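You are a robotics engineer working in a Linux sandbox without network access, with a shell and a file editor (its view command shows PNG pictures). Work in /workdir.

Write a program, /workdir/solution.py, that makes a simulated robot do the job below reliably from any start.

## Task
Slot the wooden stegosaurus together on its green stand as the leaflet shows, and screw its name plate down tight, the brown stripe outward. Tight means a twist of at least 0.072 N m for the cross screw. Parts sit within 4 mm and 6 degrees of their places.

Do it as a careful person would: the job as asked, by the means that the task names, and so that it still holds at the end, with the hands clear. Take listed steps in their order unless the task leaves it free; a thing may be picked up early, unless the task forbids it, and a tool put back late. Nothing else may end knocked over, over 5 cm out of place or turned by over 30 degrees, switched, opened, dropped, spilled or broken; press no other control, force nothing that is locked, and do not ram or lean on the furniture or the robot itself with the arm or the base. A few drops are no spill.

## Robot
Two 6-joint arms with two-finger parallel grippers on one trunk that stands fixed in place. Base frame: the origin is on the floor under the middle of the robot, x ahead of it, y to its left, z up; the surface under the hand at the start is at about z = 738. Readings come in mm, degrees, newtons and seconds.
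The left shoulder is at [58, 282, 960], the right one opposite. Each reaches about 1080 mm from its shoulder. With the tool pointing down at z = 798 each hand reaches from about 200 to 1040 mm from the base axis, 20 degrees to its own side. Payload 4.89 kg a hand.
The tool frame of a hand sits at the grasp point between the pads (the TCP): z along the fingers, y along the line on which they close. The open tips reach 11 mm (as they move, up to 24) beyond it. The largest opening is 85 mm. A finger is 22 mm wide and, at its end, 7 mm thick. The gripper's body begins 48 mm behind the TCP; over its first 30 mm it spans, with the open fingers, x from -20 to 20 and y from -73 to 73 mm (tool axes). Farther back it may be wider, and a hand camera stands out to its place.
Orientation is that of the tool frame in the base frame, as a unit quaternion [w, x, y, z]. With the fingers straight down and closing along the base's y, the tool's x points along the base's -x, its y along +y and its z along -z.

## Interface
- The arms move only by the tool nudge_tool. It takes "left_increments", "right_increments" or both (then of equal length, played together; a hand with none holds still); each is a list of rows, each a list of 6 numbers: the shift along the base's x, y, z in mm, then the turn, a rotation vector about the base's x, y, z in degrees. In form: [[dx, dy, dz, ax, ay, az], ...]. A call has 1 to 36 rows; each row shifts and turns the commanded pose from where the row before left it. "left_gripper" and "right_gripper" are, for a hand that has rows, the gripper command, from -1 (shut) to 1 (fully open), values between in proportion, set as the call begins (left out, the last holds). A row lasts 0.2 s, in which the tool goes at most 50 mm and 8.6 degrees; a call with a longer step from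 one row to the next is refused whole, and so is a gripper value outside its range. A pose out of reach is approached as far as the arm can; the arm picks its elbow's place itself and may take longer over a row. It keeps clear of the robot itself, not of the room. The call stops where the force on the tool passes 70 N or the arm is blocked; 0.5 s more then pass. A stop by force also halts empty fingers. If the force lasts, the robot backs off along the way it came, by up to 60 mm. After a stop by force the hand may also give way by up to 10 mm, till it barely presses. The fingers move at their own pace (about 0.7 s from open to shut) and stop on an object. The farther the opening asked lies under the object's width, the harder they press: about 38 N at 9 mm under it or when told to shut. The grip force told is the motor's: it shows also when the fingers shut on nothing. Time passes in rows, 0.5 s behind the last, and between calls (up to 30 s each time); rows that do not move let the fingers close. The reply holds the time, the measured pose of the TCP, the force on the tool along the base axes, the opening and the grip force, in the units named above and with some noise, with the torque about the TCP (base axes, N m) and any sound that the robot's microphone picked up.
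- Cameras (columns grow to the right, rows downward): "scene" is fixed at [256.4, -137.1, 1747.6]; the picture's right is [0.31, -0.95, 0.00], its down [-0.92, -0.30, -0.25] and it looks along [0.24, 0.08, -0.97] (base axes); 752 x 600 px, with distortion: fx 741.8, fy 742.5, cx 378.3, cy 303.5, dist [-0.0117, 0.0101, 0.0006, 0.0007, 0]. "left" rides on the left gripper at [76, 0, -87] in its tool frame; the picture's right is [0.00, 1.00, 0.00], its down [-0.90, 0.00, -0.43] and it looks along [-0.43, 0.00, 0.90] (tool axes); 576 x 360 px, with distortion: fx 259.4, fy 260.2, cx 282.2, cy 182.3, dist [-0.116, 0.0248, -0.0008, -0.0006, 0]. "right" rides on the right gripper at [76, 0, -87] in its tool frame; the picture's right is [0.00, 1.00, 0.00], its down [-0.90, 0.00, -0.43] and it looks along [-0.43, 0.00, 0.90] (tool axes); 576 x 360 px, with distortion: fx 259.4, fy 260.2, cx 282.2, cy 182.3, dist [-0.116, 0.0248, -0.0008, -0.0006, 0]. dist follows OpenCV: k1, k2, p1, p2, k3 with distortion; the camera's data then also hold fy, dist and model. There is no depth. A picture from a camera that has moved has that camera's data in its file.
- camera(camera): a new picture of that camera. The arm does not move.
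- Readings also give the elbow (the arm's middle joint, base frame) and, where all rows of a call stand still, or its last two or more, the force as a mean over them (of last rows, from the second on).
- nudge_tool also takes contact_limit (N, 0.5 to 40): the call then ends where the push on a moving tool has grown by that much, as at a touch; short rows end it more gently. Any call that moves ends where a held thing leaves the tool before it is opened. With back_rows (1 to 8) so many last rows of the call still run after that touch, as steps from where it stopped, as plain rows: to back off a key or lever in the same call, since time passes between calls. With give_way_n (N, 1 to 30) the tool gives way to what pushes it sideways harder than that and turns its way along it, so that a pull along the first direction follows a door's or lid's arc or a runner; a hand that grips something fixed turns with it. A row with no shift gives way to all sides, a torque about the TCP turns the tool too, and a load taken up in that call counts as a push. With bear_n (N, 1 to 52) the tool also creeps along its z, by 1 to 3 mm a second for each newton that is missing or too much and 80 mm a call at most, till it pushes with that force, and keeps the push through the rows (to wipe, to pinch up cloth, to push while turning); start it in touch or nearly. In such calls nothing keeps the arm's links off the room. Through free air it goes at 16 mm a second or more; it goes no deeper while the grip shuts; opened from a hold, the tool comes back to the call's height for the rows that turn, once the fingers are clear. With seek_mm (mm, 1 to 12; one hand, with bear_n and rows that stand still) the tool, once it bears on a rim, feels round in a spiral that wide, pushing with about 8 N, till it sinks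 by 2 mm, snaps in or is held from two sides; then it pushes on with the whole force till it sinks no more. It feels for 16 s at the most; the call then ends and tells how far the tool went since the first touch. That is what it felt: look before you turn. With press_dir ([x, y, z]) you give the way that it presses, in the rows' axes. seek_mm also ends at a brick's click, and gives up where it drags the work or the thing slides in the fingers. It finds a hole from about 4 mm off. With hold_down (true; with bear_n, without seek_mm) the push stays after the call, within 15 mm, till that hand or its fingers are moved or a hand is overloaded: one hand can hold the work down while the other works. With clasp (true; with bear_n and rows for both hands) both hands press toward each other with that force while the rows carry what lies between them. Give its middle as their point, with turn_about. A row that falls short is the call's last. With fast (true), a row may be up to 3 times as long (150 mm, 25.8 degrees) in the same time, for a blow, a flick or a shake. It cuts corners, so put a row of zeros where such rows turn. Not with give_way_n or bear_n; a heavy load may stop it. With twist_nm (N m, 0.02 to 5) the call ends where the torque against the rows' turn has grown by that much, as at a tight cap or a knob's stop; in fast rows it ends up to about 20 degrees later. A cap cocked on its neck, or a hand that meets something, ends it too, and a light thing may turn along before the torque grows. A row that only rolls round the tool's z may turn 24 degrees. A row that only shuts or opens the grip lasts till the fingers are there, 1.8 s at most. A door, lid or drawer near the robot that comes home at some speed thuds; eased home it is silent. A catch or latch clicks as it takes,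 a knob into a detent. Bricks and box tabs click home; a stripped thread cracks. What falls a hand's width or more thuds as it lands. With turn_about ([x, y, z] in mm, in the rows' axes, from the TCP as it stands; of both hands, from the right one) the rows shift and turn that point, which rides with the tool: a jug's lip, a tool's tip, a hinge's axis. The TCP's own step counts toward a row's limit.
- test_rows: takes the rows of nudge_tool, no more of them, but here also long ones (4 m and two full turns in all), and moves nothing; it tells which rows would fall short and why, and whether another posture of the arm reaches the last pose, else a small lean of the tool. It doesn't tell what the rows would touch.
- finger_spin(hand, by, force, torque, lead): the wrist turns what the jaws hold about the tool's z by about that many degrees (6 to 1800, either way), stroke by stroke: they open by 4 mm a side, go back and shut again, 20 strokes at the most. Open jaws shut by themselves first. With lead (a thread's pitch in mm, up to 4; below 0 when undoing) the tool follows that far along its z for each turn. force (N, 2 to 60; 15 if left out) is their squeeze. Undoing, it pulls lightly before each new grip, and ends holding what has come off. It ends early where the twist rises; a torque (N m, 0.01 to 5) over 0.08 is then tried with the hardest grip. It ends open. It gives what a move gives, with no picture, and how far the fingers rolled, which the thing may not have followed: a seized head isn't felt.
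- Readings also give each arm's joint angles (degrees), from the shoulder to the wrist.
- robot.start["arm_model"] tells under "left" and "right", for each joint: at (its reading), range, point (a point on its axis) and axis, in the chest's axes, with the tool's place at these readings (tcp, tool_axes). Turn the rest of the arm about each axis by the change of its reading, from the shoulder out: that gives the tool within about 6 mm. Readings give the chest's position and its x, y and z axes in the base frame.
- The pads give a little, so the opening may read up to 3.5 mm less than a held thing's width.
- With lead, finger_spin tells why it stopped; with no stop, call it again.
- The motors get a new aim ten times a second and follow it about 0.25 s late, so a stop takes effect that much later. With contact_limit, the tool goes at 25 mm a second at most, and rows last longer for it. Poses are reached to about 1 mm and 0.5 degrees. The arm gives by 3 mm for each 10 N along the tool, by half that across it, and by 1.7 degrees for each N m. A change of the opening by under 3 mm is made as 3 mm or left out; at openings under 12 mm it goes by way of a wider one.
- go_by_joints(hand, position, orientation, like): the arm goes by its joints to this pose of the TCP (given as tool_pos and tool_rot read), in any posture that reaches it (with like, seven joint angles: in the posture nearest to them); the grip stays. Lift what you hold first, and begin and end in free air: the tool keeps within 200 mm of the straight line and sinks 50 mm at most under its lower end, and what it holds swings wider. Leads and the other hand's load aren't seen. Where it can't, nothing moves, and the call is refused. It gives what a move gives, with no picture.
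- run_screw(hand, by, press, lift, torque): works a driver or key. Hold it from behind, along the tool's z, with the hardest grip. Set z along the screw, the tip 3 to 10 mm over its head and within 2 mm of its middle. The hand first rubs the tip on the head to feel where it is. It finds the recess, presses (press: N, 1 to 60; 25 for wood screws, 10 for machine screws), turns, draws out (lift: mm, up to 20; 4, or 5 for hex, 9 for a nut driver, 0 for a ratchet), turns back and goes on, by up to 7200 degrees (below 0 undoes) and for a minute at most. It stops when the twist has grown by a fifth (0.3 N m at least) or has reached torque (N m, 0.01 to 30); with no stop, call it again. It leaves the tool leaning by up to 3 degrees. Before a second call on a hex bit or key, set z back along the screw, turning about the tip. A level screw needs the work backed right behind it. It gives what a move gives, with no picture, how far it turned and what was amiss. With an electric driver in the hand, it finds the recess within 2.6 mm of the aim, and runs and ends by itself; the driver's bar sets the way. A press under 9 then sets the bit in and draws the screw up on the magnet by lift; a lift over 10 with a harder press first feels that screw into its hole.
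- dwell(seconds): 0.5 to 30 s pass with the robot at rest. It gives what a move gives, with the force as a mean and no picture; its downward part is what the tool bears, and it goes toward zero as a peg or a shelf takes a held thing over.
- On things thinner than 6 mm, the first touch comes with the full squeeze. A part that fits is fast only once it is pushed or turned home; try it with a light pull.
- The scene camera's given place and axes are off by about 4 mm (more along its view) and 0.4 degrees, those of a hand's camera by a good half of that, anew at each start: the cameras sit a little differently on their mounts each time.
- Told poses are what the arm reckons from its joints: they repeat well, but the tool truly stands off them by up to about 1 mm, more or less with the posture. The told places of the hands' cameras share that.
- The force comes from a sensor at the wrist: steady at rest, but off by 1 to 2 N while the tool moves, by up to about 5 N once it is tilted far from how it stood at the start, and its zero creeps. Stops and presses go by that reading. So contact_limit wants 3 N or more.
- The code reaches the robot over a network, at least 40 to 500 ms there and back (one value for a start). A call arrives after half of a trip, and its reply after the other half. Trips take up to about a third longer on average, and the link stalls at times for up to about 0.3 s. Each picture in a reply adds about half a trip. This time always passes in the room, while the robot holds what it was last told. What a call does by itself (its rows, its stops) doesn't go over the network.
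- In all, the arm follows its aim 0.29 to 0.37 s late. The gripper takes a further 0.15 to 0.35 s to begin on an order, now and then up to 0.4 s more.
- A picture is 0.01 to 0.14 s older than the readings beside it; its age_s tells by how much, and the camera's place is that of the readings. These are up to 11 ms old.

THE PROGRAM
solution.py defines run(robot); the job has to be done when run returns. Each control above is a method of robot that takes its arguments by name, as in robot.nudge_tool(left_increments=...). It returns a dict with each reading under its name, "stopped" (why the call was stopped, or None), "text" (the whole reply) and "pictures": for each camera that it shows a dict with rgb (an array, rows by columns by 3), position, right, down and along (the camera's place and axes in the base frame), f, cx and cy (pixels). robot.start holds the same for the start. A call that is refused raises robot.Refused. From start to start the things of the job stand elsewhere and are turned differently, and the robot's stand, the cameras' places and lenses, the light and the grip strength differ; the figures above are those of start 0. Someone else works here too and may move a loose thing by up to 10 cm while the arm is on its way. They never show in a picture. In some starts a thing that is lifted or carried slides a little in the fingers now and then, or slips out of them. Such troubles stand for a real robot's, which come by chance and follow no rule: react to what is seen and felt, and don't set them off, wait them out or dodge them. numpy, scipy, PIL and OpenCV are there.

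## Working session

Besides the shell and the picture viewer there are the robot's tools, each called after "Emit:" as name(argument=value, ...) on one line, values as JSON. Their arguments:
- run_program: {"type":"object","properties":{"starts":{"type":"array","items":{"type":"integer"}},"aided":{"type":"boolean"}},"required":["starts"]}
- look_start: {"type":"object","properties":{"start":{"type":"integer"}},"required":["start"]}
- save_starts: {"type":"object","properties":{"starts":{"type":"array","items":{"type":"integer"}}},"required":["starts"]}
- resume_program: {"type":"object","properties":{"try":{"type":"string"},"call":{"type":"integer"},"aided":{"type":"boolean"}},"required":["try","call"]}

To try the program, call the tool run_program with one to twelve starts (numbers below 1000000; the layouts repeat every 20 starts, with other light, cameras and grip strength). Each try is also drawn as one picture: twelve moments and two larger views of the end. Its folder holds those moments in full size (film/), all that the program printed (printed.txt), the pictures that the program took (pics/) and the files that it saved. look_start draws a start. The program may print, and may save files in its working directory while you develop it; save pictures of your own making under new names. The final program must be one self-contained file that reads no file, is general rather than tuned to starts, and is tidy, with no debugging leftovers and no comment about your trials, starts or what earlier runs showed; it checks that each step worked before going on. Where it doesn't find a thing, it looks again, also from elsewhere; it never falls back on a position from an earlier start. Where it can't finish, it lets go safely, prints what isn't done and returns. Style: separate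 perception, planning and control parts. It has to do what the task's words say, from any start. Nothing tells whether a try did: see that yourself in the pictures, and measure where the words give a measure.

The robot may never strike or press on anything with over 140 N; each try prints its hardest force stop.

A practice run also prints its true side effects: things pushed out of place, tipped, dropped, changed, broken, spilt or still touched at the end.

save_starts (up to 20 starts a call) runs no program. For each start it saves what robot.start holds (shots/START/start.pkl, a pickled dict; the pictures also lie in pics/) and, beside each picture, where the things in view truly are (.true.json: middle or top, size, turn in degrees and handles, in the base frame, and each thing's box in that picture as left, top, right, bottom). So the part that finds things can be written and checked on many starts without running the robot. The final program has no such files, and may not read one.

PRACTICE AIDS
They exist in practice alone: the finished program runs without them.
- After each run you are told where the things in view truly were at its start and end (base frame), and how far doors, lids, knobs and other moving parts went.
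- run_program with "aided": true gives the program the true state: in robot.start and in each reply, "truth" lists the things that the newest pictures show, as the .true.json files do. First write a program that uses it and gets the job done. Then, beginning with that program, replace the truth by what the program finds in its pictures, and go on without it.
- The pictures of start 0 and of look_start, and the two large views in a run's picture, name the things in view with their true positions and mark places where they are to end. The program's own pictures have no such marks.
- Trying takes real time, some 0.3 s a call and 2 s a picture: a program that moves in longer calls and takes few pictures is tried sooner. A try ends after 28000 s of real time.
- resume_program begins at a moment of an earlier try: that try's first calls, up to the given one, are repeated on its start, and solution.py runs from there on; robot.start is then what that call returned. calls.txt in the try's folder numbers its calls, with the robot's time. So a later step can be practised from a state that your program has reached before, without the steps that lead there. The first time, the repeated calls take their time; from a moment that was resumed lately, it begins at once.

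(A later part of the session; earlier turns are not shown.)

```bash
cd /workdir/w; cat src/50_control.py src/60_job.py
```

```text
# ======================================================================================
# Control: moving the arms
# ======================================================================================

class Trouble(Exception):
    """A step didn't work out."""


class Missing(Trouble):
    """A thing isn't where it was taken to be."""

    def __init__(self, body):
        super().__init__(f"the {body.name} isn't where it was")
        body.lost = True


class Arm(Hand):
    """A hand that can be moved. Its aim is the commanded pose, which the measured one scatters about."""

    GIVE = 0.4

    def __init__(self, side, robot):
        super().__init__(side, robot.start)
        self.robot, self.partner = robot, None
        self.aim, self.ordered, self.retreat = self.pose, self.width, []

    @property
    def pinning(self):
        """Whether the hand holds something down; it then knows its retreat."""
        return bool(self.retreat)

    def call(self, control, **arguments):
        try:
            reply = getattr(self.robot, control)(**arguments)
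        except self.robot.Refused as refusal:
            raise Trouble(f"{control} was refused: {refusal}") from refusal
        self.read(reply)
        self.aim, self.retreat = self.pose, []
        for arm in (self, self.partner):
            load, stopped = arm.load, reply["stopped"] or ""
            if load and (reply[f"{arm.side}_width"] < 1.5 or ("left the tool" in stopped and f"{arm.partner.side} hand" not in stopped)):
                arm.read(reply)
                arm.load = arm.hold = arm.bound = None
                raise Missing(load)
        return reply

    def play(self, rows, opening=None, **options):
        """Plays rows of increments, and tells why they were stopped, or None."""
        if opening is not None:
            self.ordered = opening
            options[f"{self.side}_gripper"] = float(np.clip(2 * opening / FULL_OPENING - 1, -1, 1))
        rows = np.array(rows, float).tolist()
        for first in range(0, len(rows), 36):
            stopped = self.call("nudge_tool", **{f"{self.side}_increments": rows[first:first + 36]}, **options)["stopped"]
            if stopped:
                return stopped
        return None

    def follow(self, corners, step=42.0, **options):
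        """Goes through these poses on straight lines, and tells why it was stopped, or None."""
        poses = [self.aim]
        for corner in corners:
            if len(poses) == 1 or max(gap(poses[-1], corner)) > 0.01:
                poses += self.chain.way(poses[-1], corner, step, 8.0)
        told = [pose @ inverse(self.offset) for pose in poses]
        rows = [np.r_[b[:3, 3] - a[:3, 3], rotation_between(a, b)] for a, b in zip(told, told[1:])]
        stopped = self.play(rows + [np.zeros(6)] * (len(rows) > 1), **options)
        reached = min(poses, key=lambda pose: sum(gap(pose, self.pose))) if stopped else poses[-1]
        if is_near(reached, self.pose, 1.5, 0.8):
            self.aim = blend(reached, self.pose, 0.25)
        elif not stopped and norm(self.force) > 4:
            self.aim = reached
        return stopped

    def move(self, *corners, **options):
        """Goes through free air."""
        stopped = self.follow(corners, **options)
        if stopped or not is_near(self.pose, corners[-1], 8, 4):
            raise Trouble(f"the {self.side} arm didn't get there ({stopped or 'it fell short'})")

    def lift(self, height=Carry.LIFT):
        self.move(raised(self.pose, height), step=10.0)

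    def weigh(self):
        aim = self.aim
        self.call("dwell", seconds=0.8)
        self.aim = aim
        return self.force

    def set_fingers(self, opening):
        if max(abs(opening - self.width), abs(opening - self.ordered)) > 1.5:
            aim = self.aim
            if not self.play([np.zeros(6)], opening):
                self.aim = aim

    def feel(self, goal, step=5.0, limit=4.0):
        """Goes gently toward the goal, and tells whether a touch ended that."""
        return bool(self.follow([goal], step, contact_limit=limit))

    def settle(self, goal, way=-UP):
        """Gets in line with the goal and comes to it along this way; tells whether a touch ended that."""
        left = (goal[:3, 3] - self.pose[:3, 3]) @ way
        return self.feel(shift(*(-0.7 * left * way)) @ goal) or self.feel(goal, 3.0)

    def bear(self, force, stroke=np.zeros(3), **options):
        """Pushes down with that force, and meanwhile slides by the stroke."""
        aim = shift(*stroke) @ self.aim
        if not self.play([np.r_[stroke / 3, 0, 0, 0]] * 3 + [np.zeros(6)] * 3, bear_n=force, press_dir=[0, 0, -1], **options):
            self.aim = raised(aim, self.pose[2, 3] - aim[2, 3] - self.GIVE * self.force[2])

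    def unpin(self):
        if self.pinning:
            self.move(*self.retreat, step=10.0)

    def grasp(self, part, grip):
        """Shuts the fingers, which square the part between them, and tells whether they hold it."""
        if grip.low and grip.width > 15:
            self.set_fingers(grip.width - 2)
        self.set_fingers(0)
        note("grasp", part.name, self.width, grip.width, self.force) #DEV
        if not grip.holds_at(self.width):
            return False
        miss = inverse(part.pose @ grip.tool) @ self.pose
        self.hold = inverse(grip.tool @ shift(miss[0, 3], 0, miss[2, 3]) @ turn(y=rotation_between(np.eye(4), miss)[1]))
        self.load, self.gripped, part.pose, part.base = part, self.hold, self.pose @ self.hold, None
        return True

    def let_go(self, room=13.0):
        self.load = self.hold = self.bound = None
        self.set_fingers(self.width + room)


class Rig:
    """Both arms in their world."""

    def __init__(self, robot):
        self.robot = robot
        self.arms = left, right = Arm("left", robot), Arm("right", robot)
        left.partner, right.partner = right, left
        self.world = World(self.arms)

    def picture(self, arm):
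        data = self.robot.camera(camera=arm.side)["pictures"][arm.side]
        return Picture(data, arm.correction, arm.screens(self.world.other(arm)))

    def free_arms(self):
        return [arm for arm in self.arms if not arm.load]

    def make_room(self, arm, place):
        """Parks the other arm if it is near a place where this one has to work."""
        other = self.world.other(arm)
        if other.outward * (other.pose[1, 3] - place[1]) < 330:
            self.park(other)

    def park(self, arm, far=False):
        """Takes the arm out of the other one's way."""
        goal = self.world.parking(arm, far)
        if gap(arm.pose, goal)[0] > 20 and gap(arm.pose, self.world.parking(arm, far=True))[0] > 20:
            route = Room(self.world, arm).route(goal)
            if not route:
                raise Trouble(f"the {arm.side} arm has no way out")
            arm.move(*route)

    def travel(self, arm, goal, **options):
        """Takes the arm to a pose by a free way; the other arm makes room if it has to."""
        route = Room(self.world, arm).route(goal)
        for far in (False, True):
            if not route:
                self.park(self.world.other(arm), far)
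                route = Room(self.world, arm).route(goal)
        if not route:
            raise Trouble(f"the {arm.side} arm has no free way")
        arm.move(*route, **options)

    def look(self, arm, points, stations, **options):
        """A list with a picture of the points from one of the stations; empty where none can be had."""
        goal = Room(self.world, arm).viewpoint(np.atleast_2d(points), stations, **options)
        if goal is None:
            return []
        with contextlib.suppress(Trouble):
            self.travel(arm, goal)
        return [self.picture(arm)] if is_near(arm.pose, goal, 60, 15) else []

    def bear_on(self, arm, part, force):
        """Sets the shut fingers on top of a part, where they go on pushing; tells whether they do."""
        arm.set_fingers(0)
        room = Room(self.world, arm)
        for entry, pose in itertools.islice(pressing_ways(room, part), 40):
            if room.route(entry):
                self.travel(arm, entry)
                if not arm.feel(pose) and arm.feel(raised(pose, -26), 1.2, 4.0):
                    arm.bear(force, hold_down=True)
                    arm.retreat = [raised(arm.pose, 10), entry]
                else:
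                    arm.move(raised(arm.pose, 10), entry, step=10.0)
                note("bear", part.name, arm.side, inverse(part.pose) @ pose @ shift(z=24), arm.pose[:3, 3] - pose[:3, 3], arm.force) #DEV
                break
        return arm.pinning

    def steady(self, arm, part):
        """Has the arm hold the work down against a push or a pull on the part, and tells whether it does."""
        anchors = [self.world.bodies[name] for name in ANCHORS.get(part.name, ("stand",)) if not arm.load]
        return arm.pinning or any(self.bear_on(arm, anchor, 18.0) for anchor in anchors)

    def back_off(self):
        """After a mishap, takes the hands up from what they are at."""
        for arm in self.arms:
            arm.bound = None
            with contextlib.suppress(Trouble):
                arm.unpin()
                if not arm.load and 1.5 < arm.width < FULL_OPENING - 13:
                    arm.let_go()
                room = Room(self.world, arm)
                if room.clearance(arm.pose) < Room.MARGIN:
                    ways = [raised(arm.pose, 30), arm.pose @ shift(z=-30), raised(arm.pose, 15)]
                    arm.feel(next((pose for pose in ways if room.clearance(pose) > -3), ways[0]), 4.0, 15.0)


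# ======================================================================================
# Control: handling the parts
# ======================================================================================

class Handler:
    """Takes things, passes them from hand to hand and sets them down."""

    def __init__(self, rig, lookout):
        self.rig, self.world, self.lookout = rig, rig.world, lookout
        self.towed = set()

    def fetch(self, part, goals, rise):
        """Gets the part into a hand that can take it to one of the goals, and gives that last stage."""
        plan = Carry(self.world, part, goals, rise).plan()
        if not plan:
            self.bring_nearer(part, goals, rise)
            plan = Carry(self.world, part, goals, rise).plan()
        if not plan:
            raise Trouble(f"no hand can take the {part.name} there")
        note("plan", part.name, *[x for s in plan for x in (s.hand.side, s.grip.tool, s.grip.cost)]) #DEV
        plan[0].grip.tried_by.append(plan[0].hand)
        self.take(plan[0].hand, part, plan[0].grip)
        if len(plan) > 1:
            self.hand_over(*plan)
        return plan[-1]

    def bring_nearer(self, part, goals, rise):
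        if any(arm.load is part for arm in self.rig.arms):
            self.unload()
            raise Missing(part)
        stage = stopover(self.world, part, goals, rise)
        if stage:
            note("stopover", stage.hand.side, stage.grip.tool, stage.pose) #DEV
            self.take(stage.hand, part, stage.grip)
            self.set_down(stage.hand, stage.pose)
            self.lookout.locate(part.name)
        else:
            self.tow(part.root)

    def tow(self, holder):
        stage = holder.name == "backbone rest" and holder not in self.towed and towing(self.world, self.lookout.locate(holder.name))
        if stage:
            self.seize(stage.hand, holder, stage.grip, 10)
            self.towed.add(holder)
            stage.hand.load = None
            start = stage.hand.pose
            stage.hand.feel(shift(*stage.pose[:3, 3] - holder.pose[:3, 3]) @ start, 3.0, 8.0)
            self.world.move(holder, stage.hand.pose @ inverse(start) @ holder.pose)
            stage.hand.let_go()
            stage.hand.move(raised(stage.hand.pose @ shift(z=-15), 15))

    def seize(self, arm, part, grip, hover=Carry.LIFT):
        _TAG[0] = "take " + part.name #DEV
        self.rig.make_room(arm, part.middle)
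        arm.set_fingers(grip.opening)
        self.rig.travel(arm, raised(part.pose @ grip.tool, hover))
        before = part.pose #DEV
        score = refit(part, [self.rig.picture(arm)], self.world)
        note("hover", part.name, score, part.pose, inverse(before) @ part.pose); note_truth(part.name) #DEV
        if score < LIKELY or not self.close_in(arm, part, grip, -UP):
            raise Missing(part)

    @staticmethod
    def close_in(arm, part, grip, way):
        """Brings the open fingers round the part along this way, shuts them and tells whether they hold it."""
        def past(distance):
            return shift(*distance * way) @ part.pose @ grip.tool

        if arm.settle(past(-2.5 * grip.low), way):
            return False
        if grip.low:
            advance = finger_reach(grip.width) - finger_reach(grip.opening) + (0.2 if grip.width == SHANK else 0.8)
            if arm.feel(past(advance + 3.5), 1.0, 3.0):
                note("low", (arm.pose - past(advance))[:3, 3] @ way) #DEV
                part.pose = shift(*way * ((arm.pose - past(advance))[:3, 3] @ way)) @ part.pose
            arm.follow([past(0)])
        return arm.grasp(part, grip)

    def take(self, arm, part, grip):
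        if arm.load is not part:
            base, helper = part.base, self.world.other(arm)
            fast = part.root.name == "stand" and SEATS[part.name].bite >= SOCKET_DEPTH
            self.seize(arm, part, grip)
            if fast and not self.rig.steady(helper, part):
                part.base = base
                arm.let_go()
                raise Trouble(f"the work can't be held while the {part.name} is pulled out")
            arm.move(raised(arm.pose, 16), step=4.0)
            arm.lift(Carry.LIFT - 16)
            helper.unpin()

    def hand_over(self, first, second):
        giver, taker, part = first.hand, second.hand, first.hand.load
        _TAG[0] = "pass " + part.name #DEV
        self.rig.travel(giver, first.pose @ inverse(giver.hold))
        taker.set_fingers(second.grip.opening)
        self.rig.travel(taker, part.pose @ second.grip.tool @ shift(z=-Carry.STAND_OFF))
        sight_offer(giver, self.rig.picture(giver), self.rig.picture(taker), self.world)
        if not self.close_in(taker, part, second.grip, taker.pose[:3, 2]):
            taker.set_fingers(second.grip.opening)
            taker.move(taker.pose @ shift(z=-Carry.STAND_OFF), step=10.0)
            raise Trouble(f"the {part.name} didn't pass to the {taker.side} hand")
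        giver.let_go()
        giver.move(giver.pose @ shift(z=-Carry.STAND_OFF), step=10.0)
        self.rig.park(giver)

    def set_down(self, arm, pose):
        """Lowers the load till it touches the table at about this pose."""
        tool = pose @ inverse(arm.hold)
        self.rig.travel(arm, raised(tool, Carry.LIFT))
        if not arm.feel(raised(tool, 4)):
            arm.feel(raised(tool, -15), 1.0, 3.0)
        arm.load.lost = True
        arm.let_go()
        arm.lift()

    def unload(self):
        """Lays what the hands hold on the bare table."""
        for arm in self.rig.arms:
            for spot in free_spots(self.world, arm.load, 25) if arm.load else ():
                part, room = arm.load, Room(self.world, arm, alone=True)
                poses = [pointing_down(spot, yaw) @ arm.hold for yaw in range(-150, 151, 30)]
                poses = [raised(pose, spot[2] - apply(pose, part.shape.cloud)[:, 2].min()) for pose in poses]
                free = [pose for pose in poses if room.clearance(raised(pose, 10) @ inverse(arm.hold)) > 7]
                if free:
                    self.set_down(arm, free[0])
                    break

    def straighten(self, rib):
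        """Takes a rib that sits askew by its top and sets it right, and the backbone along with it."""
        base, goal = rib.base, rightful_pose(self.world, rib.name)
        for stage in Carry(self.world, rib, [goal], Carry.LIFT).direct() or ():
            self.seize(stage.hand, rib, stage.grip)
            rib.base = base
            stage.hand.feel(raised(rightful_pose(self.world, rib.name), -0.5) @ inverse(stage.hand.hold), 0.5, 8.0)
            stage.hand.let_go()
            stage.hand.lift()

    def press_home(self, part):
        """Pushes on a part that stands too high in its seat."""
        _TAG[0] = "press " + part.name #DEV
        levers = part.name in OVERHANGING
        middle = part.root.pose[1, 3] * levers
        for arm in sorted(self.rig.free_arms(), key=lambda arm: -arm.outward * (part.pose[1, 3] - middle)):
            helper = self.world.other(arm)
            self.rig.make_room(arm, part.middle)
            if levers:
                self.rig.park(arm)
                arm.set_fingers(0)
                arm.bound = next((pose for _, pose in pressing_ways(Room(self.world, arm, alone=True), part)), None)
            force = 16.0 if not levers or self.rig.steady(helper, part) else 5.0
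            arm.bound = None
            pressed = self.rig.bear_on(arm, part, force)
            arm.unpin()
            helper.unpin()
            if pressed:
                return
```

```bash
cd /workdir/w; cat src/65_fitting.py
```

```text
class Fitting:
    """Brings what an arm holds to one of its seat's goals, while the other hand's camera looks on from the side."""

    TAPS = [0.8 * np.sqrt(i) * heading(137.5 * i) for i in range(9)]
    PROOF, FINGER_ROOM = LIKELY, 13.0

    def __init__(self, rig, arm, seat, goal):
        self.rig, self.world, self.arm, self.seat, self.part = rig, rig.world, arm, seat, arm.load
        self.base, self.helper = self.world.bodies[seat.base], self.world.other(arm)
        self.place = inverse(self.base.pose) @ goal
        self.mates = [self.world.bodies[name] for name in seat.mates]
        self.attempt, self.free_force, self.post = 0, np.zeros(3), None

    def goal(self, height=0.0):
        return self.base.pose @ self.place @ shift(z=height)

    def tool(self, height, offset=np.eye(4)):
        return self.goal(height) @ offset @ inverse(self.arm.hold)

    def miss(self, point=(0, 0, 0)):
        """How far a point of the part is from where it belongs, in the part's axes."""
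        return apply(inverse(self.goal()) @ self.part.pose, point) - point

    @property
    def levers(self):
        """Whether a push may lever the backbone off the legs."""
        return self.part.name in OVERHANGING and not self.helper.pinning

    def state(self, what): note("  ", what, inverse(self.goal()) @ self.part.pose, self.arm.force - self.free_force) #DEV
    def do(self):
        self.approach()
        for self.attempt in range(3):
            self.hover(self.seat.depth + 5)
            if self.enter() and self.press():
                self.release()
                return
            self.draw_out(self.seat.depth + 5)
            self.let_up()
        raise Trouble(f"the {self.part.name} didn't go in")

    def approach(self):
        _TAG[0] = "put " + self.part.name #DEV
        self.rig.travel(self.arm, self.tool(self.seat.rise))
        self.arm.bound = self.tool(0)
        self.sight(self.watch())

    def watch(self):
        """Posts the other hand where it sees the part and its joint; gives its picture, if any, in a list."""
        cloud = self.part.shape.cloud
        joint = cloud[np.abs(cloud[:, 2] - self.seat.joint) < 14]
        points = apply(self.goal(self.seat.depth + 6), np.vstack([p[::max(1, len(p) // 25)] for p in (cloud, joint)]))
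        closing, distance = bearing(self.arm.pose[:3, 1]), max(160.0, 0.85 * norm(np.ptp(points, axis=0)))
        stations = [(closing + side + swing, elevation, distance * scale)
                    for swings, scale in (((0, 20, -20), 1), ((0, 20, -20), 1.35), ((40, -40, 60, -60), 1.2))
                    for elevation in (28, 42) for swing in swings for side in (0, 180)]
        self.helper.set_fingers(FULL_OPENING)
        watching = self.rig.look(self.helper, points, stations, subject=self.part)
        self.post = self.helper.pose if watching else None
        return watching

    def pictures(self, watching=None):
        posted = self.post is not None and is_near(self.helper.pose, self.post, 5, 2)
        return [self.rig.picture(self.arm)], watching or ([self.rig.picture(self.helper)] if posted else [])

    def sight(self, watching=None):
        own, watching = self.pictures(watching)
        sight_in(self.arm, own, watching, self.base.root, self.mates, self.world)
        if evidence(self.base.root, own + watching, self.world.besides()) < LIKELY:
            raise Missing(self.base.root)

    def hover(self, height):
        self.arm.feel(self.tool(height), 2.0)
        self.sight()
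        self.free_force = self.arm.weigh()

    def hold_down(self):
        return self.rig.steady(self.helper, self.part)

    def let_up(self):
        if self.helper.pinning:
            self.helper.unpin()
            self.watch()

    def draw_out(self, height):
        """Lifts the part. Where a tight fit takes the stand along, the other hand has to hold that down."""
        engaged = self.arm.pose
        free = raised(engaged, max(0.0, height - self.miss()[2]))
        self.arm.follow([free], 2.0)
        if self.base.root.name == "stand" and not self.helper.pinning and self.arm.weigh()[2] < self.free_force[2] - 0.9:
            note("hangs", self.free_force, self.arm.force) #DEV
            self.arm.feel(engaged, 2.0, 6.0)
            self.hold_down()
            self.arm.follow([free], 2.0)
            self.let_up()
            self.sight()

    def is_in(self):
        if self.levers:
            self.sight()
        return self.miss()[2] < self.seat.bite - 2.2

    def enter(self):
        """Taps on the seat, at the aim and then round it, and tells whether the part has sunk in."""
        for aside in self.TAPS:
            if self.miss()[2] < self.seat.depth + 2:
                self.draw_out(self.seat.depth + 3)
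            self.tap(aside, 5.0)
            if self.is_in():
                return True
        return False

    def line_up(self, height, aside=(0, 0)):
        """Lowers the part to that height, over again till it gets there in line: going on down, the arm then stays so."""
        goal = raised(self.goal(self.seat.bite) @ shift(*aside), height - self.seat.bite)
        for _ in range(5):
            self.arm.aim, tool = self.arm.pose, goal @ inverse(self.arm.hold)
            touched = self.arm.follow([raised(tool, 2.5), tool], 1.3, contact_limit=5.0)
            if touched or norm((apply(self.part.pose, self.seat.joint * UP) - apply(goal, self.seat.joint * UP))[:2]) < 0.35:
                break
        self.state("lined %d" % _) #DEV

    def tap(self, aside, force):
        lowest, force = (self.seat.bite - 4.5, 5.0) if self.levers else (self.seat.bite - 8, force)
        self.line_up(self.seat.depth + 3, aside)
        self.arm.feel(raised(self.arm.aim, lowest - self.miss()[2]), 0.9, force)
        self.state("tap") #DEV

    def press(self):
        """Pushes the part home, rocking it if it binds, and tells whether it went."""
        force = 5.0 if self.levers else 9.0
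        for rock in (0, 1.2, -1.2):
            pose = self.part.pose @ about((0, 0, self.seat.joint), turn(rock, rock))
            self.arm.feel(raised(pose, -self.miss()[2] - Arm.GIVE * force) @ inverse(self.arm.hold), 0.8, force)
            self.state("pressed") #DEV
            if self.miss()[2] < 2:
                break
        return self.miss()[2] < self.seat.bite - 4

    def release(self):
        self.arm.let_go(self.FINGER_ROOM)
        self.part.base = self.base
        self.arm.lift()
        self.finish()
        self.let_up()
        self.check()

    def finish(self):
        """What is left to do once the fingers are off the part."""

    def check(self):
        own, watching = self.pictures()
        fit_root(self.base.root, own, watching, self.world)
        for part in self.mates + [self.part]:
            fit_play(part, own + watching, self.world)
        note("seated", *[x for b in [self.part] + self.mates for x in (b.name, evidence(b, own + watching, self.world.besides()), inverse(SEATS[b.name].nearest(self.world, b)) @ b.pose)]); note_truth(self.part.name, *[b.name for b in self.mates]) #DEV
        if evidence(self.part, own + watching, self.world.besides()) < self.PROOF:
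            raise Missing(self.part)


class JointFitting(Fitting):
    """Joins wood to wood. A joint grips more firmly than the work weighs, so the other hand holds that where it has to."""

    def do(self):
        """After a mishap, a part that is caught in its joint is left there."""
        try:
            super().do()
        except Trouble:
            if self.arm.load and self.is_caught():
                self.part.lost = True
                self.arm.let_go()
            raise

    def is_caught(self):
        return self.miss()[2] < self.seat.depth - 5 and norm(self.miss()[:2]) < 15

    def hover(self, height):
        super().hover(height)
        if self.levers:
            before = self.rig.picture(self.arm)
            if self.hold_down():
                follow_sway(self.base, before, self.rig.picture(self.arm), self.world)

    def draw_out(self, height):
        if self.is_caught() and not self.hold_down():
            raise Trouble(f"the {self.part.name} is stuck")
        super().draw_out(height)


class NotchFitting(JointFitting):
    """Crossed notches. Where only one of them takes the other board, the part sticks half way and can slide along that."""

    def is_in(self):
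        return super().is_in() and self.seat.height(self.world, self.part) < self.seat.bite - 2.2

    def work_in(self):
        """Gets a part that sticks half way into its joint, and tells whether it went."""
        if not self.is_in():
            self.sight()
            across = self.miss((self.seat.joint - NOTCH_DEPTH) * UP)[1]
            sidles = [functools.partial(self.sidle, step * np.sign(across)) for step in (0, -1.5, 1.5, -3, 3)]
            first = 2 * (abs(across) > 0.8)
            for remedy in sidles[:first] + [self.rub] + sidles[max(1, first):]:
                remedy()
                if self.is_in():
                    break
        return self.is_in()

    def sidle(self, across):
        """Walks the part to that place across the back by rocking it, which overcomes the joint's grip, and pushes on it."""
        pivot, room = (self.seat.joint - NOTCH_DEPTH / 2) * UP, Room(self.world, self.arm)
        stroke = (across - self.miss(pivot)[1]) * self.goal()[:3, 1]

        def rocked(share, angle):
            return shift(*share * stroke + UP) @ self.part.pose @ about(pivot, turn(x=angle)) @ inverse(self.arm.hold)

        ends = [next((side * angle for angle in (6, 4, 2) if room.clearance(rocked(0, side * angle), loaded=False) > 2), 0) for side in (1, -1)]
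        shares = np.linspace(0, 1, 4 + int(6 * norm(stroke)))
        self.arm.follow([rocked(share, ends[i % 2]) for i, share in enumerate(shares)] + [rocked(1, 0)], 4.0)
        self.state("sidled %s %s" % (across, ends)) #DEV
        self.arm.feel(raised(self.arm.aim, -8), 0.8, 5.0 if self.levers else 9.0)
        self.sight()
        self.state("pushed") #DEV

    def rub(self):
        """Bears on the part and slides it along the back, to either side, till it sinks or is held."""
        pinned = self.helper.pinning
        self.hold_down()
        way = self.goal()[:3, 0] * (-1 if self.miss(self.seat.joint * UP)[0] > 0 else 1)
        force, gone = max(1.0, self.free_force[2] + (4.0 if self.levers else 7.0)), 0
        for side, end in ((1, 8), (-1, -8), (1, 0)):
            while side * gone < side * end and (self.arm.force - self.free_force) @ way * side > -9 and not self.is_in():
                self.arm.bear(force, 1.4 * side * way)
                gone += side
                self.state("rub %d" % gone) #DEV
        self.arm.bear(force, 0.7 * Arm.GIVE * ((self.arm.force - self.free_force) @ way) * way)
        self.state("eased") #DEV
        if not pinned:
            self.let_up()
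        self.sight()


class RibFitting(NotchFitting):
    """The notches in the back are flared on their uphill side."""

    def enter(self):
        before, behind = np.interp(self.place[0, 3] + np.array([-0.6, 0.6]), list(BACK_LINE), list(BACK_LINE.values()))
        self.tap((self.place[0, 0] * (behind - before), 0), 8.0)
        return self.work_in()


class TailFitting(RibFitting):
    """The tail's middle ends flush with the back, so the fingers only start it in its joint; it is pushed home afterward."""

    FINGER_ROOM = 8.0

    def press(self):
        self.arm.follow([raised(self.arm.pose, max(0.0, TAIL_START - self.miss()[2]))])
        self.state("started") #DEV
        return True

    def finish(self):
        self.rig.bear_on(self.arm, self.part, 5.0 if self.levers else 14.0)
        self.arm.unpin()


class LegFitting(Fitting):
    """The feet have no lead-in: leaning, they find the slot with one edge, which is then pushed to its wall and righted."""

    TAPS = [0.42 * np.sqrt(i) * heading(137.5 * i) for i in range(12)]

    def leaning(self, side, angle, across=0.0, along=0.0, height=0.0):
        lean = about((side * BOARD / 2, 0, 0), turn(y=side * angle))
        return self.tool(self.seat.depth + height, shift(side * across, along) @ lean)

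    def choose_lean(self):
        for angle, alone in itertools.product((25, 18, 12), (False, True)):
            room = Room(self.world, self.arm, alone=alone)
            for side in (1, -1):
                if all(room.clearance(self.leaning(side, angle, height=z), loaded=False) > Room.MARGIN for z in (-3, 8)):
                    if alone:
                        self.rig.park(self.helper)
                    return side, angle
        return None

    def enter(self):
        choice = self.choose_lean()
        if not choice:
            return super().enter()
        side, angle = choice
        self.arm.move(self.leaning(side, angle, -1.7, 0, 7))
        for along in (0, 0.7, -0.7, 0, 1.4, -1.4):
            self.arm.feel(self.leaning(side, angle, -1.7, along, 2), 2.0)
            self.arm.feel(self.leaning(side, angle, -1.7, along, -4), 0.6, 3.0)
            _, along, height = self.miss((side * BOARD / 2, 0, 0)) - self.seat.depth * UP
            note("   tap", angle, along, height) #DEV
            if height < -0.036 * angle:
                break
        way = [(1, -0.7), (1, 0.3)] + [(1 - share, 1.3 + 1.2 * share) for share in np.linspace(0, 1, 11)]
        self.arm.follow([self.leaning(side, share * angle, across, along, height - 0.3) for share, across in way])
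        self.arm.feel(raised(self.arm.aim, -7), 0.8, 9.0)
        self.state("rolled") #DEV
        return self.miss()[2] < self.seat.depth - 3


class BackboneFitting(NotchFitting):
    """The legs rock in their slots, so the backbone is drawn along their tops, beside their notches, till they are in its own."""

    def offset(self, height, along, across=3.0, pitch=-0.8):
        return self.tool(self.seat.depth + height, shift(along, across) @ about((0, 0, self.seat.joint), turn(y=pitch)))

    def draw_out(self, height):
        """A pull would take the legs out of the stand."""
        if self.is_caught():
            raise Trouble("the backbone is stuck")
        super().draw_out(height)

    def enter(self):
        start = -4.5 - self.attempt
        self.arm.feel(self.offset(5, start), 2.0)
        self.arm.feel(self.offset(-4, start), 0.6, 3.0)
        self.state("touch") #DEV
        touch = self.miss()[2] - self.seat.depth
        way = [self.offset(touch - 0.8, start), self.offset(-0.7, -1), self.offset(-1, 3), self.offset(-2, 6)]
        self.arm.follow(way + [self.offset(-6, 4, 2.5, 0)], 0.7, contact_limit=14.0)
        self.state("swept") #DEV
        if self.miss()[2] > self.seat.depth - 3.5:
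            return False
        self.sight()
        self.arm.follow([self.offset(-11.5, 0, -0.8, 0), self.offset(-19, 0, -0.4, 0)], 0.7, contact_limit=10.0)
        self.sight()
        self.state("bridge") #DEV
        return self.work_in()


class PlateFitting(Fitting):
    """The plate is only laid down, with its holes over those of the stand."""

    PROOF = 0.5

    def watch(self):
        return []

    def enter(self):
        self.line_up(3)
        self.arm.feel(raised(self.arm.aim, -7), 0.6, 3.0)
        self.state("laid") #DEV
        return self.miss()[2] < 4

    def press(self):
        return True

    def finish(self):
        self.part.pose = self.goal()


class ScrewFitting(Fitting):
    """The screw drops as far as its thread, which the fingers then start."""

    TAPS = [0.85 * np.sqrt(i) * heading(137.5 * i) for i in range(14)]

    def watch(self):
        return []

    def sight(self, watching=None):
        """The shiny screw shows poorly, so the first taps go by how it was gripped."""
        super().sight()
        if not self.attempt:
            self.arm.hold = self.arm.gripped

    def enter(self):
        on_plate = apply(inverse(self.place), self.place[:3, 3] * (0.8, 1, 1))
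        self.arm.feel(self.tool(self.seat.depth + 6, shift(*on_plate)), 2.0)
        self.arm.feel(self.tool(0, shift(*on_plate)), 0.6, 3.0)
        self.state("gauge") #DEV
        self.arm.hold = self.arm.hold @ shift(z=self.seat.depth - self.miss()[2])
        self.arm.gripped, self.part.pose = self.arm.hold, self.arm.pose @ self.arm.hold
        return self.sink_below(self.seat.depth, np.zeros(3)) and self.sink_below(self.seat.depth - PLATE_HEIGHT, self.miss())

    def sink_below(self, level, middle):
        """Taps round a middle till the tip has passed a level: that of the plate's top, or that of the stand's."""
        for aside in self.TAPS:
            if self.miss()[2] > level - 1.5:
                offset = shift(*(middle + aside)[:2])
                self.arm.follow([raised(self.arm.aim, 1.2), self.tool(level + 1.5, offset)], 3.0)
                self.arm.feel(self.tool(-3, offset), 0.5, 3.0)
                self.state("tap") #DEV
        return self.miss()[2] <= level - 1.5

    def press(self):
        head = apply(self.part.pose, (SCREW_LENGTH - 3.5) * UP)
        upright = frame(head + finger_reach(SCREW_HEAD) * UP, -UP, self.arm.pose[:3, 1])
        self.arm.let_go()
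        if self.arm.chain.solve(upright) is not None and not self.arm.feel(upright, 2.0):
            self.arm.call("finger_spin", hand=self.arm.side, by=900, force=15, lead=THREAD_PITCH, torque=0.03)
        return True


class Tightening(Fitting):
    """Works the screwdriver that an arm holds till a screw is tight."""

    TORQUE, RECESS_DEPTH = 0.14, 4.0

    @staticmethod
    def seat_on(screw):
        return Seat("stand", raised(SEATS[screw.name].pose, SCREW_LENGTH - THREAD_DEPTH), 0, 25, (), turns=ANY_WAY)

    @staticmethod
    def has_slid(arm):
        """Whether the screwdriver's tip is too far from where the work needs it."""
        miss = arm.hold[:3, 3] - inverse(grips_of("screwdriver")[0].tool)[:3, 3]
        return norm(miss[:2]) > 6 or abs(miss[2]) > 12

    def slacken(self, free_torque):
        """Yields to the twist that is left, which would make the bit bind in the recess."""
        for _ in range(3):
            twist = self.arm.torque[2] - free_torque
            if abs(twist) > 0.05:
                self.arm.follow([self.part.pose @ turn(z=1.5 * np.sign(twist)) @ inverse(self.arm.hold)])
                note("   slack", twist, self.arm.torque[2] - free_torque) #DEV

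    def do(self):
        self.approach()
        for _ in range(8):
            self.hover(THREAD_DEPTH + 3)
            if self.has_slid(self.arm):
                raise Trouble("the screwdriver has slid in the fingers")
            self.rig.park(self.helper)
            self.arm.feel(self.tool(THREAD_DEPTH + 3), 2.0)
            free_torque = self.arm.torque[2]
            reply = self.arm.call("run_screw", hand=self.arm.side, by=2400, press=10, lift=4, torque=self.TORQUE)
            self.state("driven") #DEV
            tight = "twist" in (reply["stopped"] or "") and self.miss()[2] < 2 - self.RECESS_DEPTH
            self.slacken(free_torque)
            self.draw_out(THREAD_DEPTH + 5)
            note_truth("cross", "plate") #DEV
            if tight:
                self.arm.bound = None
                return
        raise Trouble("a screw didn't get tight")


FITTINGS = {"name plate": PlateFitting, "screw 1": ScrewFitting, "screw 2": ScrewFitting, "screwdriver": Fitting,
            "short legs": LegFitting, "tall legs": LegFitting, "backbone": BackboneFitting, "tail spikes": TailFitting,
            "head": JointFitting}
```

```bash
cd /workdir/w; cat src/70_run.py; cat dev.py; ls t4*.py; cat t42.py
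```

```text
# ======================================================================================
# The job
# ======================================================================================

class Job:
    """Works through the leaflet's steps, and through each one again until it has worked."""

    SCREWS = ("screw 1", "screw 2")
    RIBS = ("red rib", "orange rib", "yellow rib", "blue rib")
    WOODWORK = ("short legs", "tall legs", "backbone", *RIBS, "tail spikes", "head")
    ATTEMPTS = 7
    ATTEMPTS = 4 #DEV

    def __init__(self, robot):
        self.rig = Rig(robot)
        self.world, self.lookout = self.rig.world, Lookout(self.rig)
        self.handler = Handler(self.rig, self.lookout)
        self.steps = [("survey", "kit"), ("fit", "name plate"), *itertools.product(("find", "fit", "tighten"), self.SCREWS),
                      ("put back", "screwdriver"), ("reach", "backbone"), *itertools.product(("fit", "check"), self.WOODWORK),
                      *[("straighten", rib) for rib in self.RIBS]]
        self.actions = {"survey": lambda _: self.lookout.survey(), "find": self.lookout.locate, "fit": self.fit, "put back": self.fit,
                        "tighten": self.tighten, "reach": self.get_in_reach, "check": self.check, "straighten": self.straighten}
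        self.inspected, self.jammed, self.driver_as_found = False, None, None

    def do(self):
        while self.steps and self.persist(*self.steps[0]):
            self.steps.pop(0)
        for action in (self.handler.unload, *[functools.partial(self.rig.park, arm) for arm in self.rig.arms * 2]):
            with contextlib.suppress(Trouble):
                action()
        self.steps = self.steps[:1] #DEV
        print("Not done: " + ", ".join(map(" ".join, self.steps)) if self.steps else "All done.")

    def persist(self, verb, name):
        for _ in range(self.ATTEMPTS):
            try:
                note("STEP", verb, name) #DEV
                self.actions[verb](name)
                return True
            except Trouble as trouble:
                note("TROUBLE", trouble) #DEV
                reason = trouble
                self.rig.back_off()
        print(f"Couldn't {verb} the {name}: {reason}.")
        return False

    def fit(self, name):
        seat = SEATS[name]
        self.lookout.locate(self.lookout.locate(seat.base).root.name)
        for mate in seat.mates:
            self.fit(mate)
        part = self.lookout.locate(name)
        if part.base is not self.world.bodies[seat.base] or not self.is_in_line(part) or part is self.jammed:
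            self.inspected, self.jammed = False, None
            if any(arm.load not in (None, part) for arm in self.rig.arms):
                self.handler.unload()
            stage = self.handler.fetch(part, self.goals_of(part), seat.rise)
            FITTINGS.get(name, RibFitting)(self.rig, stage.hand, seat, stage.pose).do()
        if name in self.WOODWORK and seat.height(self.world, part) > 2:
            self.press_home(part)
        if not self.is_in_line(part):
            raise Trouble(f"the {name} doesn't sit right")

    def goals_of(self, part):
        """The poses that the part may end in; the screwdriver is to be turned as it was, if that can be done."""
        seat = SEATS[part.name]
        if part.name == "screwdriver":
            former = [seat.nearest(self.world, self.driver_as_found)]
            if Carry(self.world, part, former, seat.rise).direct():
                return former
        return seat.goals(self.world)

    def press_home(self, part):
        """A part that doesn't yield to a push is jammed, and has to be fitted anew unless another one rests on it."""
        seat = SEATS[part.name]
        self.inspected = False
        self.handler.press_home(part)
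        self.lookout.inspect([*map(self.world.bodies.get, seat.mates), part])
        if part.lost or seat.height(self.world, part) > 3:
            if not any(part.name in SEATS[other.name].mates for other in self.world.group(part.root)[1:]):
                self.jammed = None if part.lost else part
            raise Trouble(f"the {part.name} isn't home")

    def is_in_line(self, part):
        seat = SEATS[part.name]
        if part.name != "name plate" or any(body.name in self.SCREWS for body in self.world.group(part.root)):
            return seat.has_entered(self.world, part)
        holes = np.array([(-HOLE_X, 0, 0), (HOLE_X, 0, 0)])
        return norm((apply(part.pose, holes) - apply(seat.nearest(self.world, part), holes))[:, :2]).max() < 1.2

    def tighten(self, name):
        self.lookout.locate("stand")
        driver = self.lookout.locate("screwdriver")
        self.driver_as_found = self.driver_as_found or copy.copy(driver)
        if any(arm.load is driver and Tightening.has_slid(arm) for arm in self.rig.arms):
            self.fit("screwdriver")
        seat = Tightening.seat_on(self.world.bodies[name])
        stage = self.handler.fetch(driver, seat.goals(self.world), seat.rise)
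        Tightening(self.rig, stage.hand, seat, stage.pose).do()

    def get_in_reach(self, name):
        """Draws the holder of a part that is too far off nearer, while nothing on the stand is in the way of that."""
        seat, part = SEATS[name], self.lookout.locate(name)
        if not Carry(self.world, part, seat.goals(self.world), seat.rise).plan():
            self.handler.tow(part.root)

    def inspect(self):
        if not self.inspected:
            self.lookout.inspect([self.world.bodies[part] for part in self.WOODWORK if self.world.bodies[part].root.name == "stand"])
            self.inspected = True

    def check(self, name):
        self.inspect()
        self.fit(name)

    def straighten(self, name):
        self.check(name)
        rib = self.world.bodies[name]
        points = np.array([(0, 0, 0), rib.shape.middle])
        if norm(apply(rib.pose, points) - apply(rightful_pose(self.world, name), points)).max() > 2:
            self.inspected = False
            self.handler.straighten(rib)
            self.check(name)


def run(robot):
    Job(robot).do()


# ---- development wrapper ----
import pickle, time, traceback, warnings; warnings.filterwarnings("ignore", "Gimbal")
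_LOG = []; _OUT = [None]; _LAST = {}; _TAG = ['']
np.set_printoptions(precision=2, suppress=True, linewidth=170)
def pp(T): return '[%.2f %.2f %.2f | %.2f %.2f %.2f]' % (*T[:3, 3], *Rotation.from_matrix(T[:3, :3]).as_euler('xyz', degrees=True))
def note(*a):
    print('%6.1f c%d p%d' % (_LAST.get('t', 0), _Spy.n, len(_LOG)), *[pp(x) if isinstance(x, np.ndarray) and x.shape == (4, 4) else '%.2f' % x if isinstance(x, float) else x for x in a], file=_OUT[0], flush=True)
_TRUE = {'short legs': 'short leg', 'tall legs': 'tall leg', 'tail spikes': 'tail spike', 'screw 1': 'cross', 'screw 2': 'cross', 'backbone': 'dinosaur backbone'}
def note_truth(*names):
    T = [t for l in _LOG[-2:][::-1] if l['n'] >= _Spy.n - 1 for t in l['truth'] or [] if 'centre' in t]
    S = [t for t in T if t['name'] == 'dinosaur stand']; out = {}
    for t in T:
        if any(_TRUE.get(n, n) in t['name'] for n in names):
            rel = ' rel%s' % apply(inverse(shift(*S[0]['centre']) @ turn(z=S[0]['yaw']) @ shift(z=8)), t['centre']).round() if S and t['name'] != 'dinosaur stand' else ''
            out['%s %s y%d t%d%s' % (t['name'][-9:], np.int32(t['centre']), t['yaw'], t['tilt'], rel)] = 1
    if out: note('   TRUTH', '; '.join(out))
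class _Spy:
    n = 0; world = None
    def __init__(s, r): s.r = r; s.start = r.start; s.Refused = r.Refused; _LAST.update({k: v for k, v in r.start.items() if k not in ('pictures', 'truth', 'arm_model')})
    def __getattr__(s, name):
        def f(**k):
            d = getattr(s.r, name)(**k); _Spy.n += 1
            if name == 'camera':
                w = _Spy.world; pic = dict(d['pictures'][k['camera']])
                pic['rgb'] = cv2.imencode('.png', np.asarray(pic['rgb'], np.uint8))[1]
                _LOG.append(dict(tag=_TAG[0], h=k['camera'], pic=pic, st=dict(_LAST), truth=d.get('truth'), n=_Spy.n,
                                 corr={h.side: h.correction.copy() for h in w.hands} if w else None, table=w.table if w else None,
                                 bodies={n: b.pose.copy() for n, b in w.bodies.items()} if w else None,
                                 loads={h.side: (h.load.name, h.hold.copy()) for h in w.hands if h.load}, bench=w.bench, bases={n: b.base and b.base.name for n, b in w.bodies.items()}))
            elif 't' in d:
                _LAST.update({k: v for k, v in d.items() if k not in ('pictures', 'truth', 'text')})
                h = k.get('hand') or ('left' if 'left_increments' in k else 'right')
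                print('c%d' % _Spy.n, name, h, {a: np.round(np.sum(b, 0), 1).tolist() + [len(b)] if 'incr' in a else b for a, b in k.items()}, d[h + '_tool_pos'], d[h + '_contact_force'], d[h + '_torque'], d[h + '_width'], d['stopped'], d.get('heard'), file=open('calls.log', 'a'))
                ex = [l[:200] for l in d['text'].split('\n') if not l.startswith(('t:', 'left_', 'right_', 'chest', 'stops so')) and 'joints allow' not in l and 'as was asked' not in l]
                if ex: note('   >', name, {a: b for a, b in k.items() if 'incr' not in a}, ex)
            return d
        return f
def restore(robot, run, i):
    l = pickle.load(open('/workdir/runs/%s/log.pkl' % run, 'rb'))[i]
    st = pickle.load(open('/workdir/runs/%s/start.pkl' % run, 'rb')); robot.start = st; pickle.dump(st, open('start.pkl', 'wb'))
    rig = Rig(robot); w = rig.world; w.table = l['table']
    for n, T in l['bodies'].items(): w.bodies[n] = Body(n, shape_of(n), T)
    for n, b in l['bases'].items(): w.bodies[n].base = w.bodies.get(b)
    w.fence_off(); now = robot.dwell(seconds=0.5)
    for a in rig.arms:
        a.correction = l['corr'][a.side]
        if a.side in l['loads']: a.load, a.hold = w.bodies[l['loads'][a.side][0]], l['loads'][a.side][1]; a.gripped = a.hold
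        a.read(now); a.aim = a.pose
    return rig
_run = run
_World = World
class World(_World):
    def __init__(s, *a): super().__init__(*a); _Spy.world = s
def run(robot):
    _OUT[0] = open('out.txt', 'w'); t = time.process_time()
    pickle.dump(dict(robot.start), open('start.pkl', 'wb'))
    try: _run(_Spy(robot))
    except Exception:
        note(traceback.format_exc()); print(traceback.format_exc()[-100:])
    finally:
        note('cpu', time.process_time() - t); pickle.dump(_LOG, open('log.pkl', 'wb'))
t4.py
t40.py
t41.py
t42.py
t43.py
from lib import *
L=log('042_start89');w=world_at('042_start89',len(L)-1,L);p=w.bodies['screw 1'];seat=SEATS['screw 1']
s=stopover(w,p,seat.goals(w),seat.rise);print(s and (s.hand.side,pp(p.pose@s.grip.tool),pp(s.pose),s.hand.chain.solve(p.pose@s.grip.tool)))
L=log('042_start87');w=world_at('042_start87',52,L);B=w.besides(w.bodies['screw 2']);b=find_screw('screw 2',np.array([531,-123,w.table+16+LYING_HEIGHT]),[mkpic(l) for l in L[50:53]],B);print(pp(b.pose),evidence(b,[mkpic(l) for l in L[50:53]],B))
p=w.enter(b);seat=SEATS['screw 2'];pl=Carry(w,p,seat.goals(w),seat.rise).plan();print(pl and [(x.hand.side,pp(x.grip.tool),pp(x.pose@x.grip.tool)) for x in pl])
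G=[g for g in grips_of('screw 1') if not g.rough];print([(Carry._fit_together(a,b)) for a in G for b in G if a.width<b.width])
```

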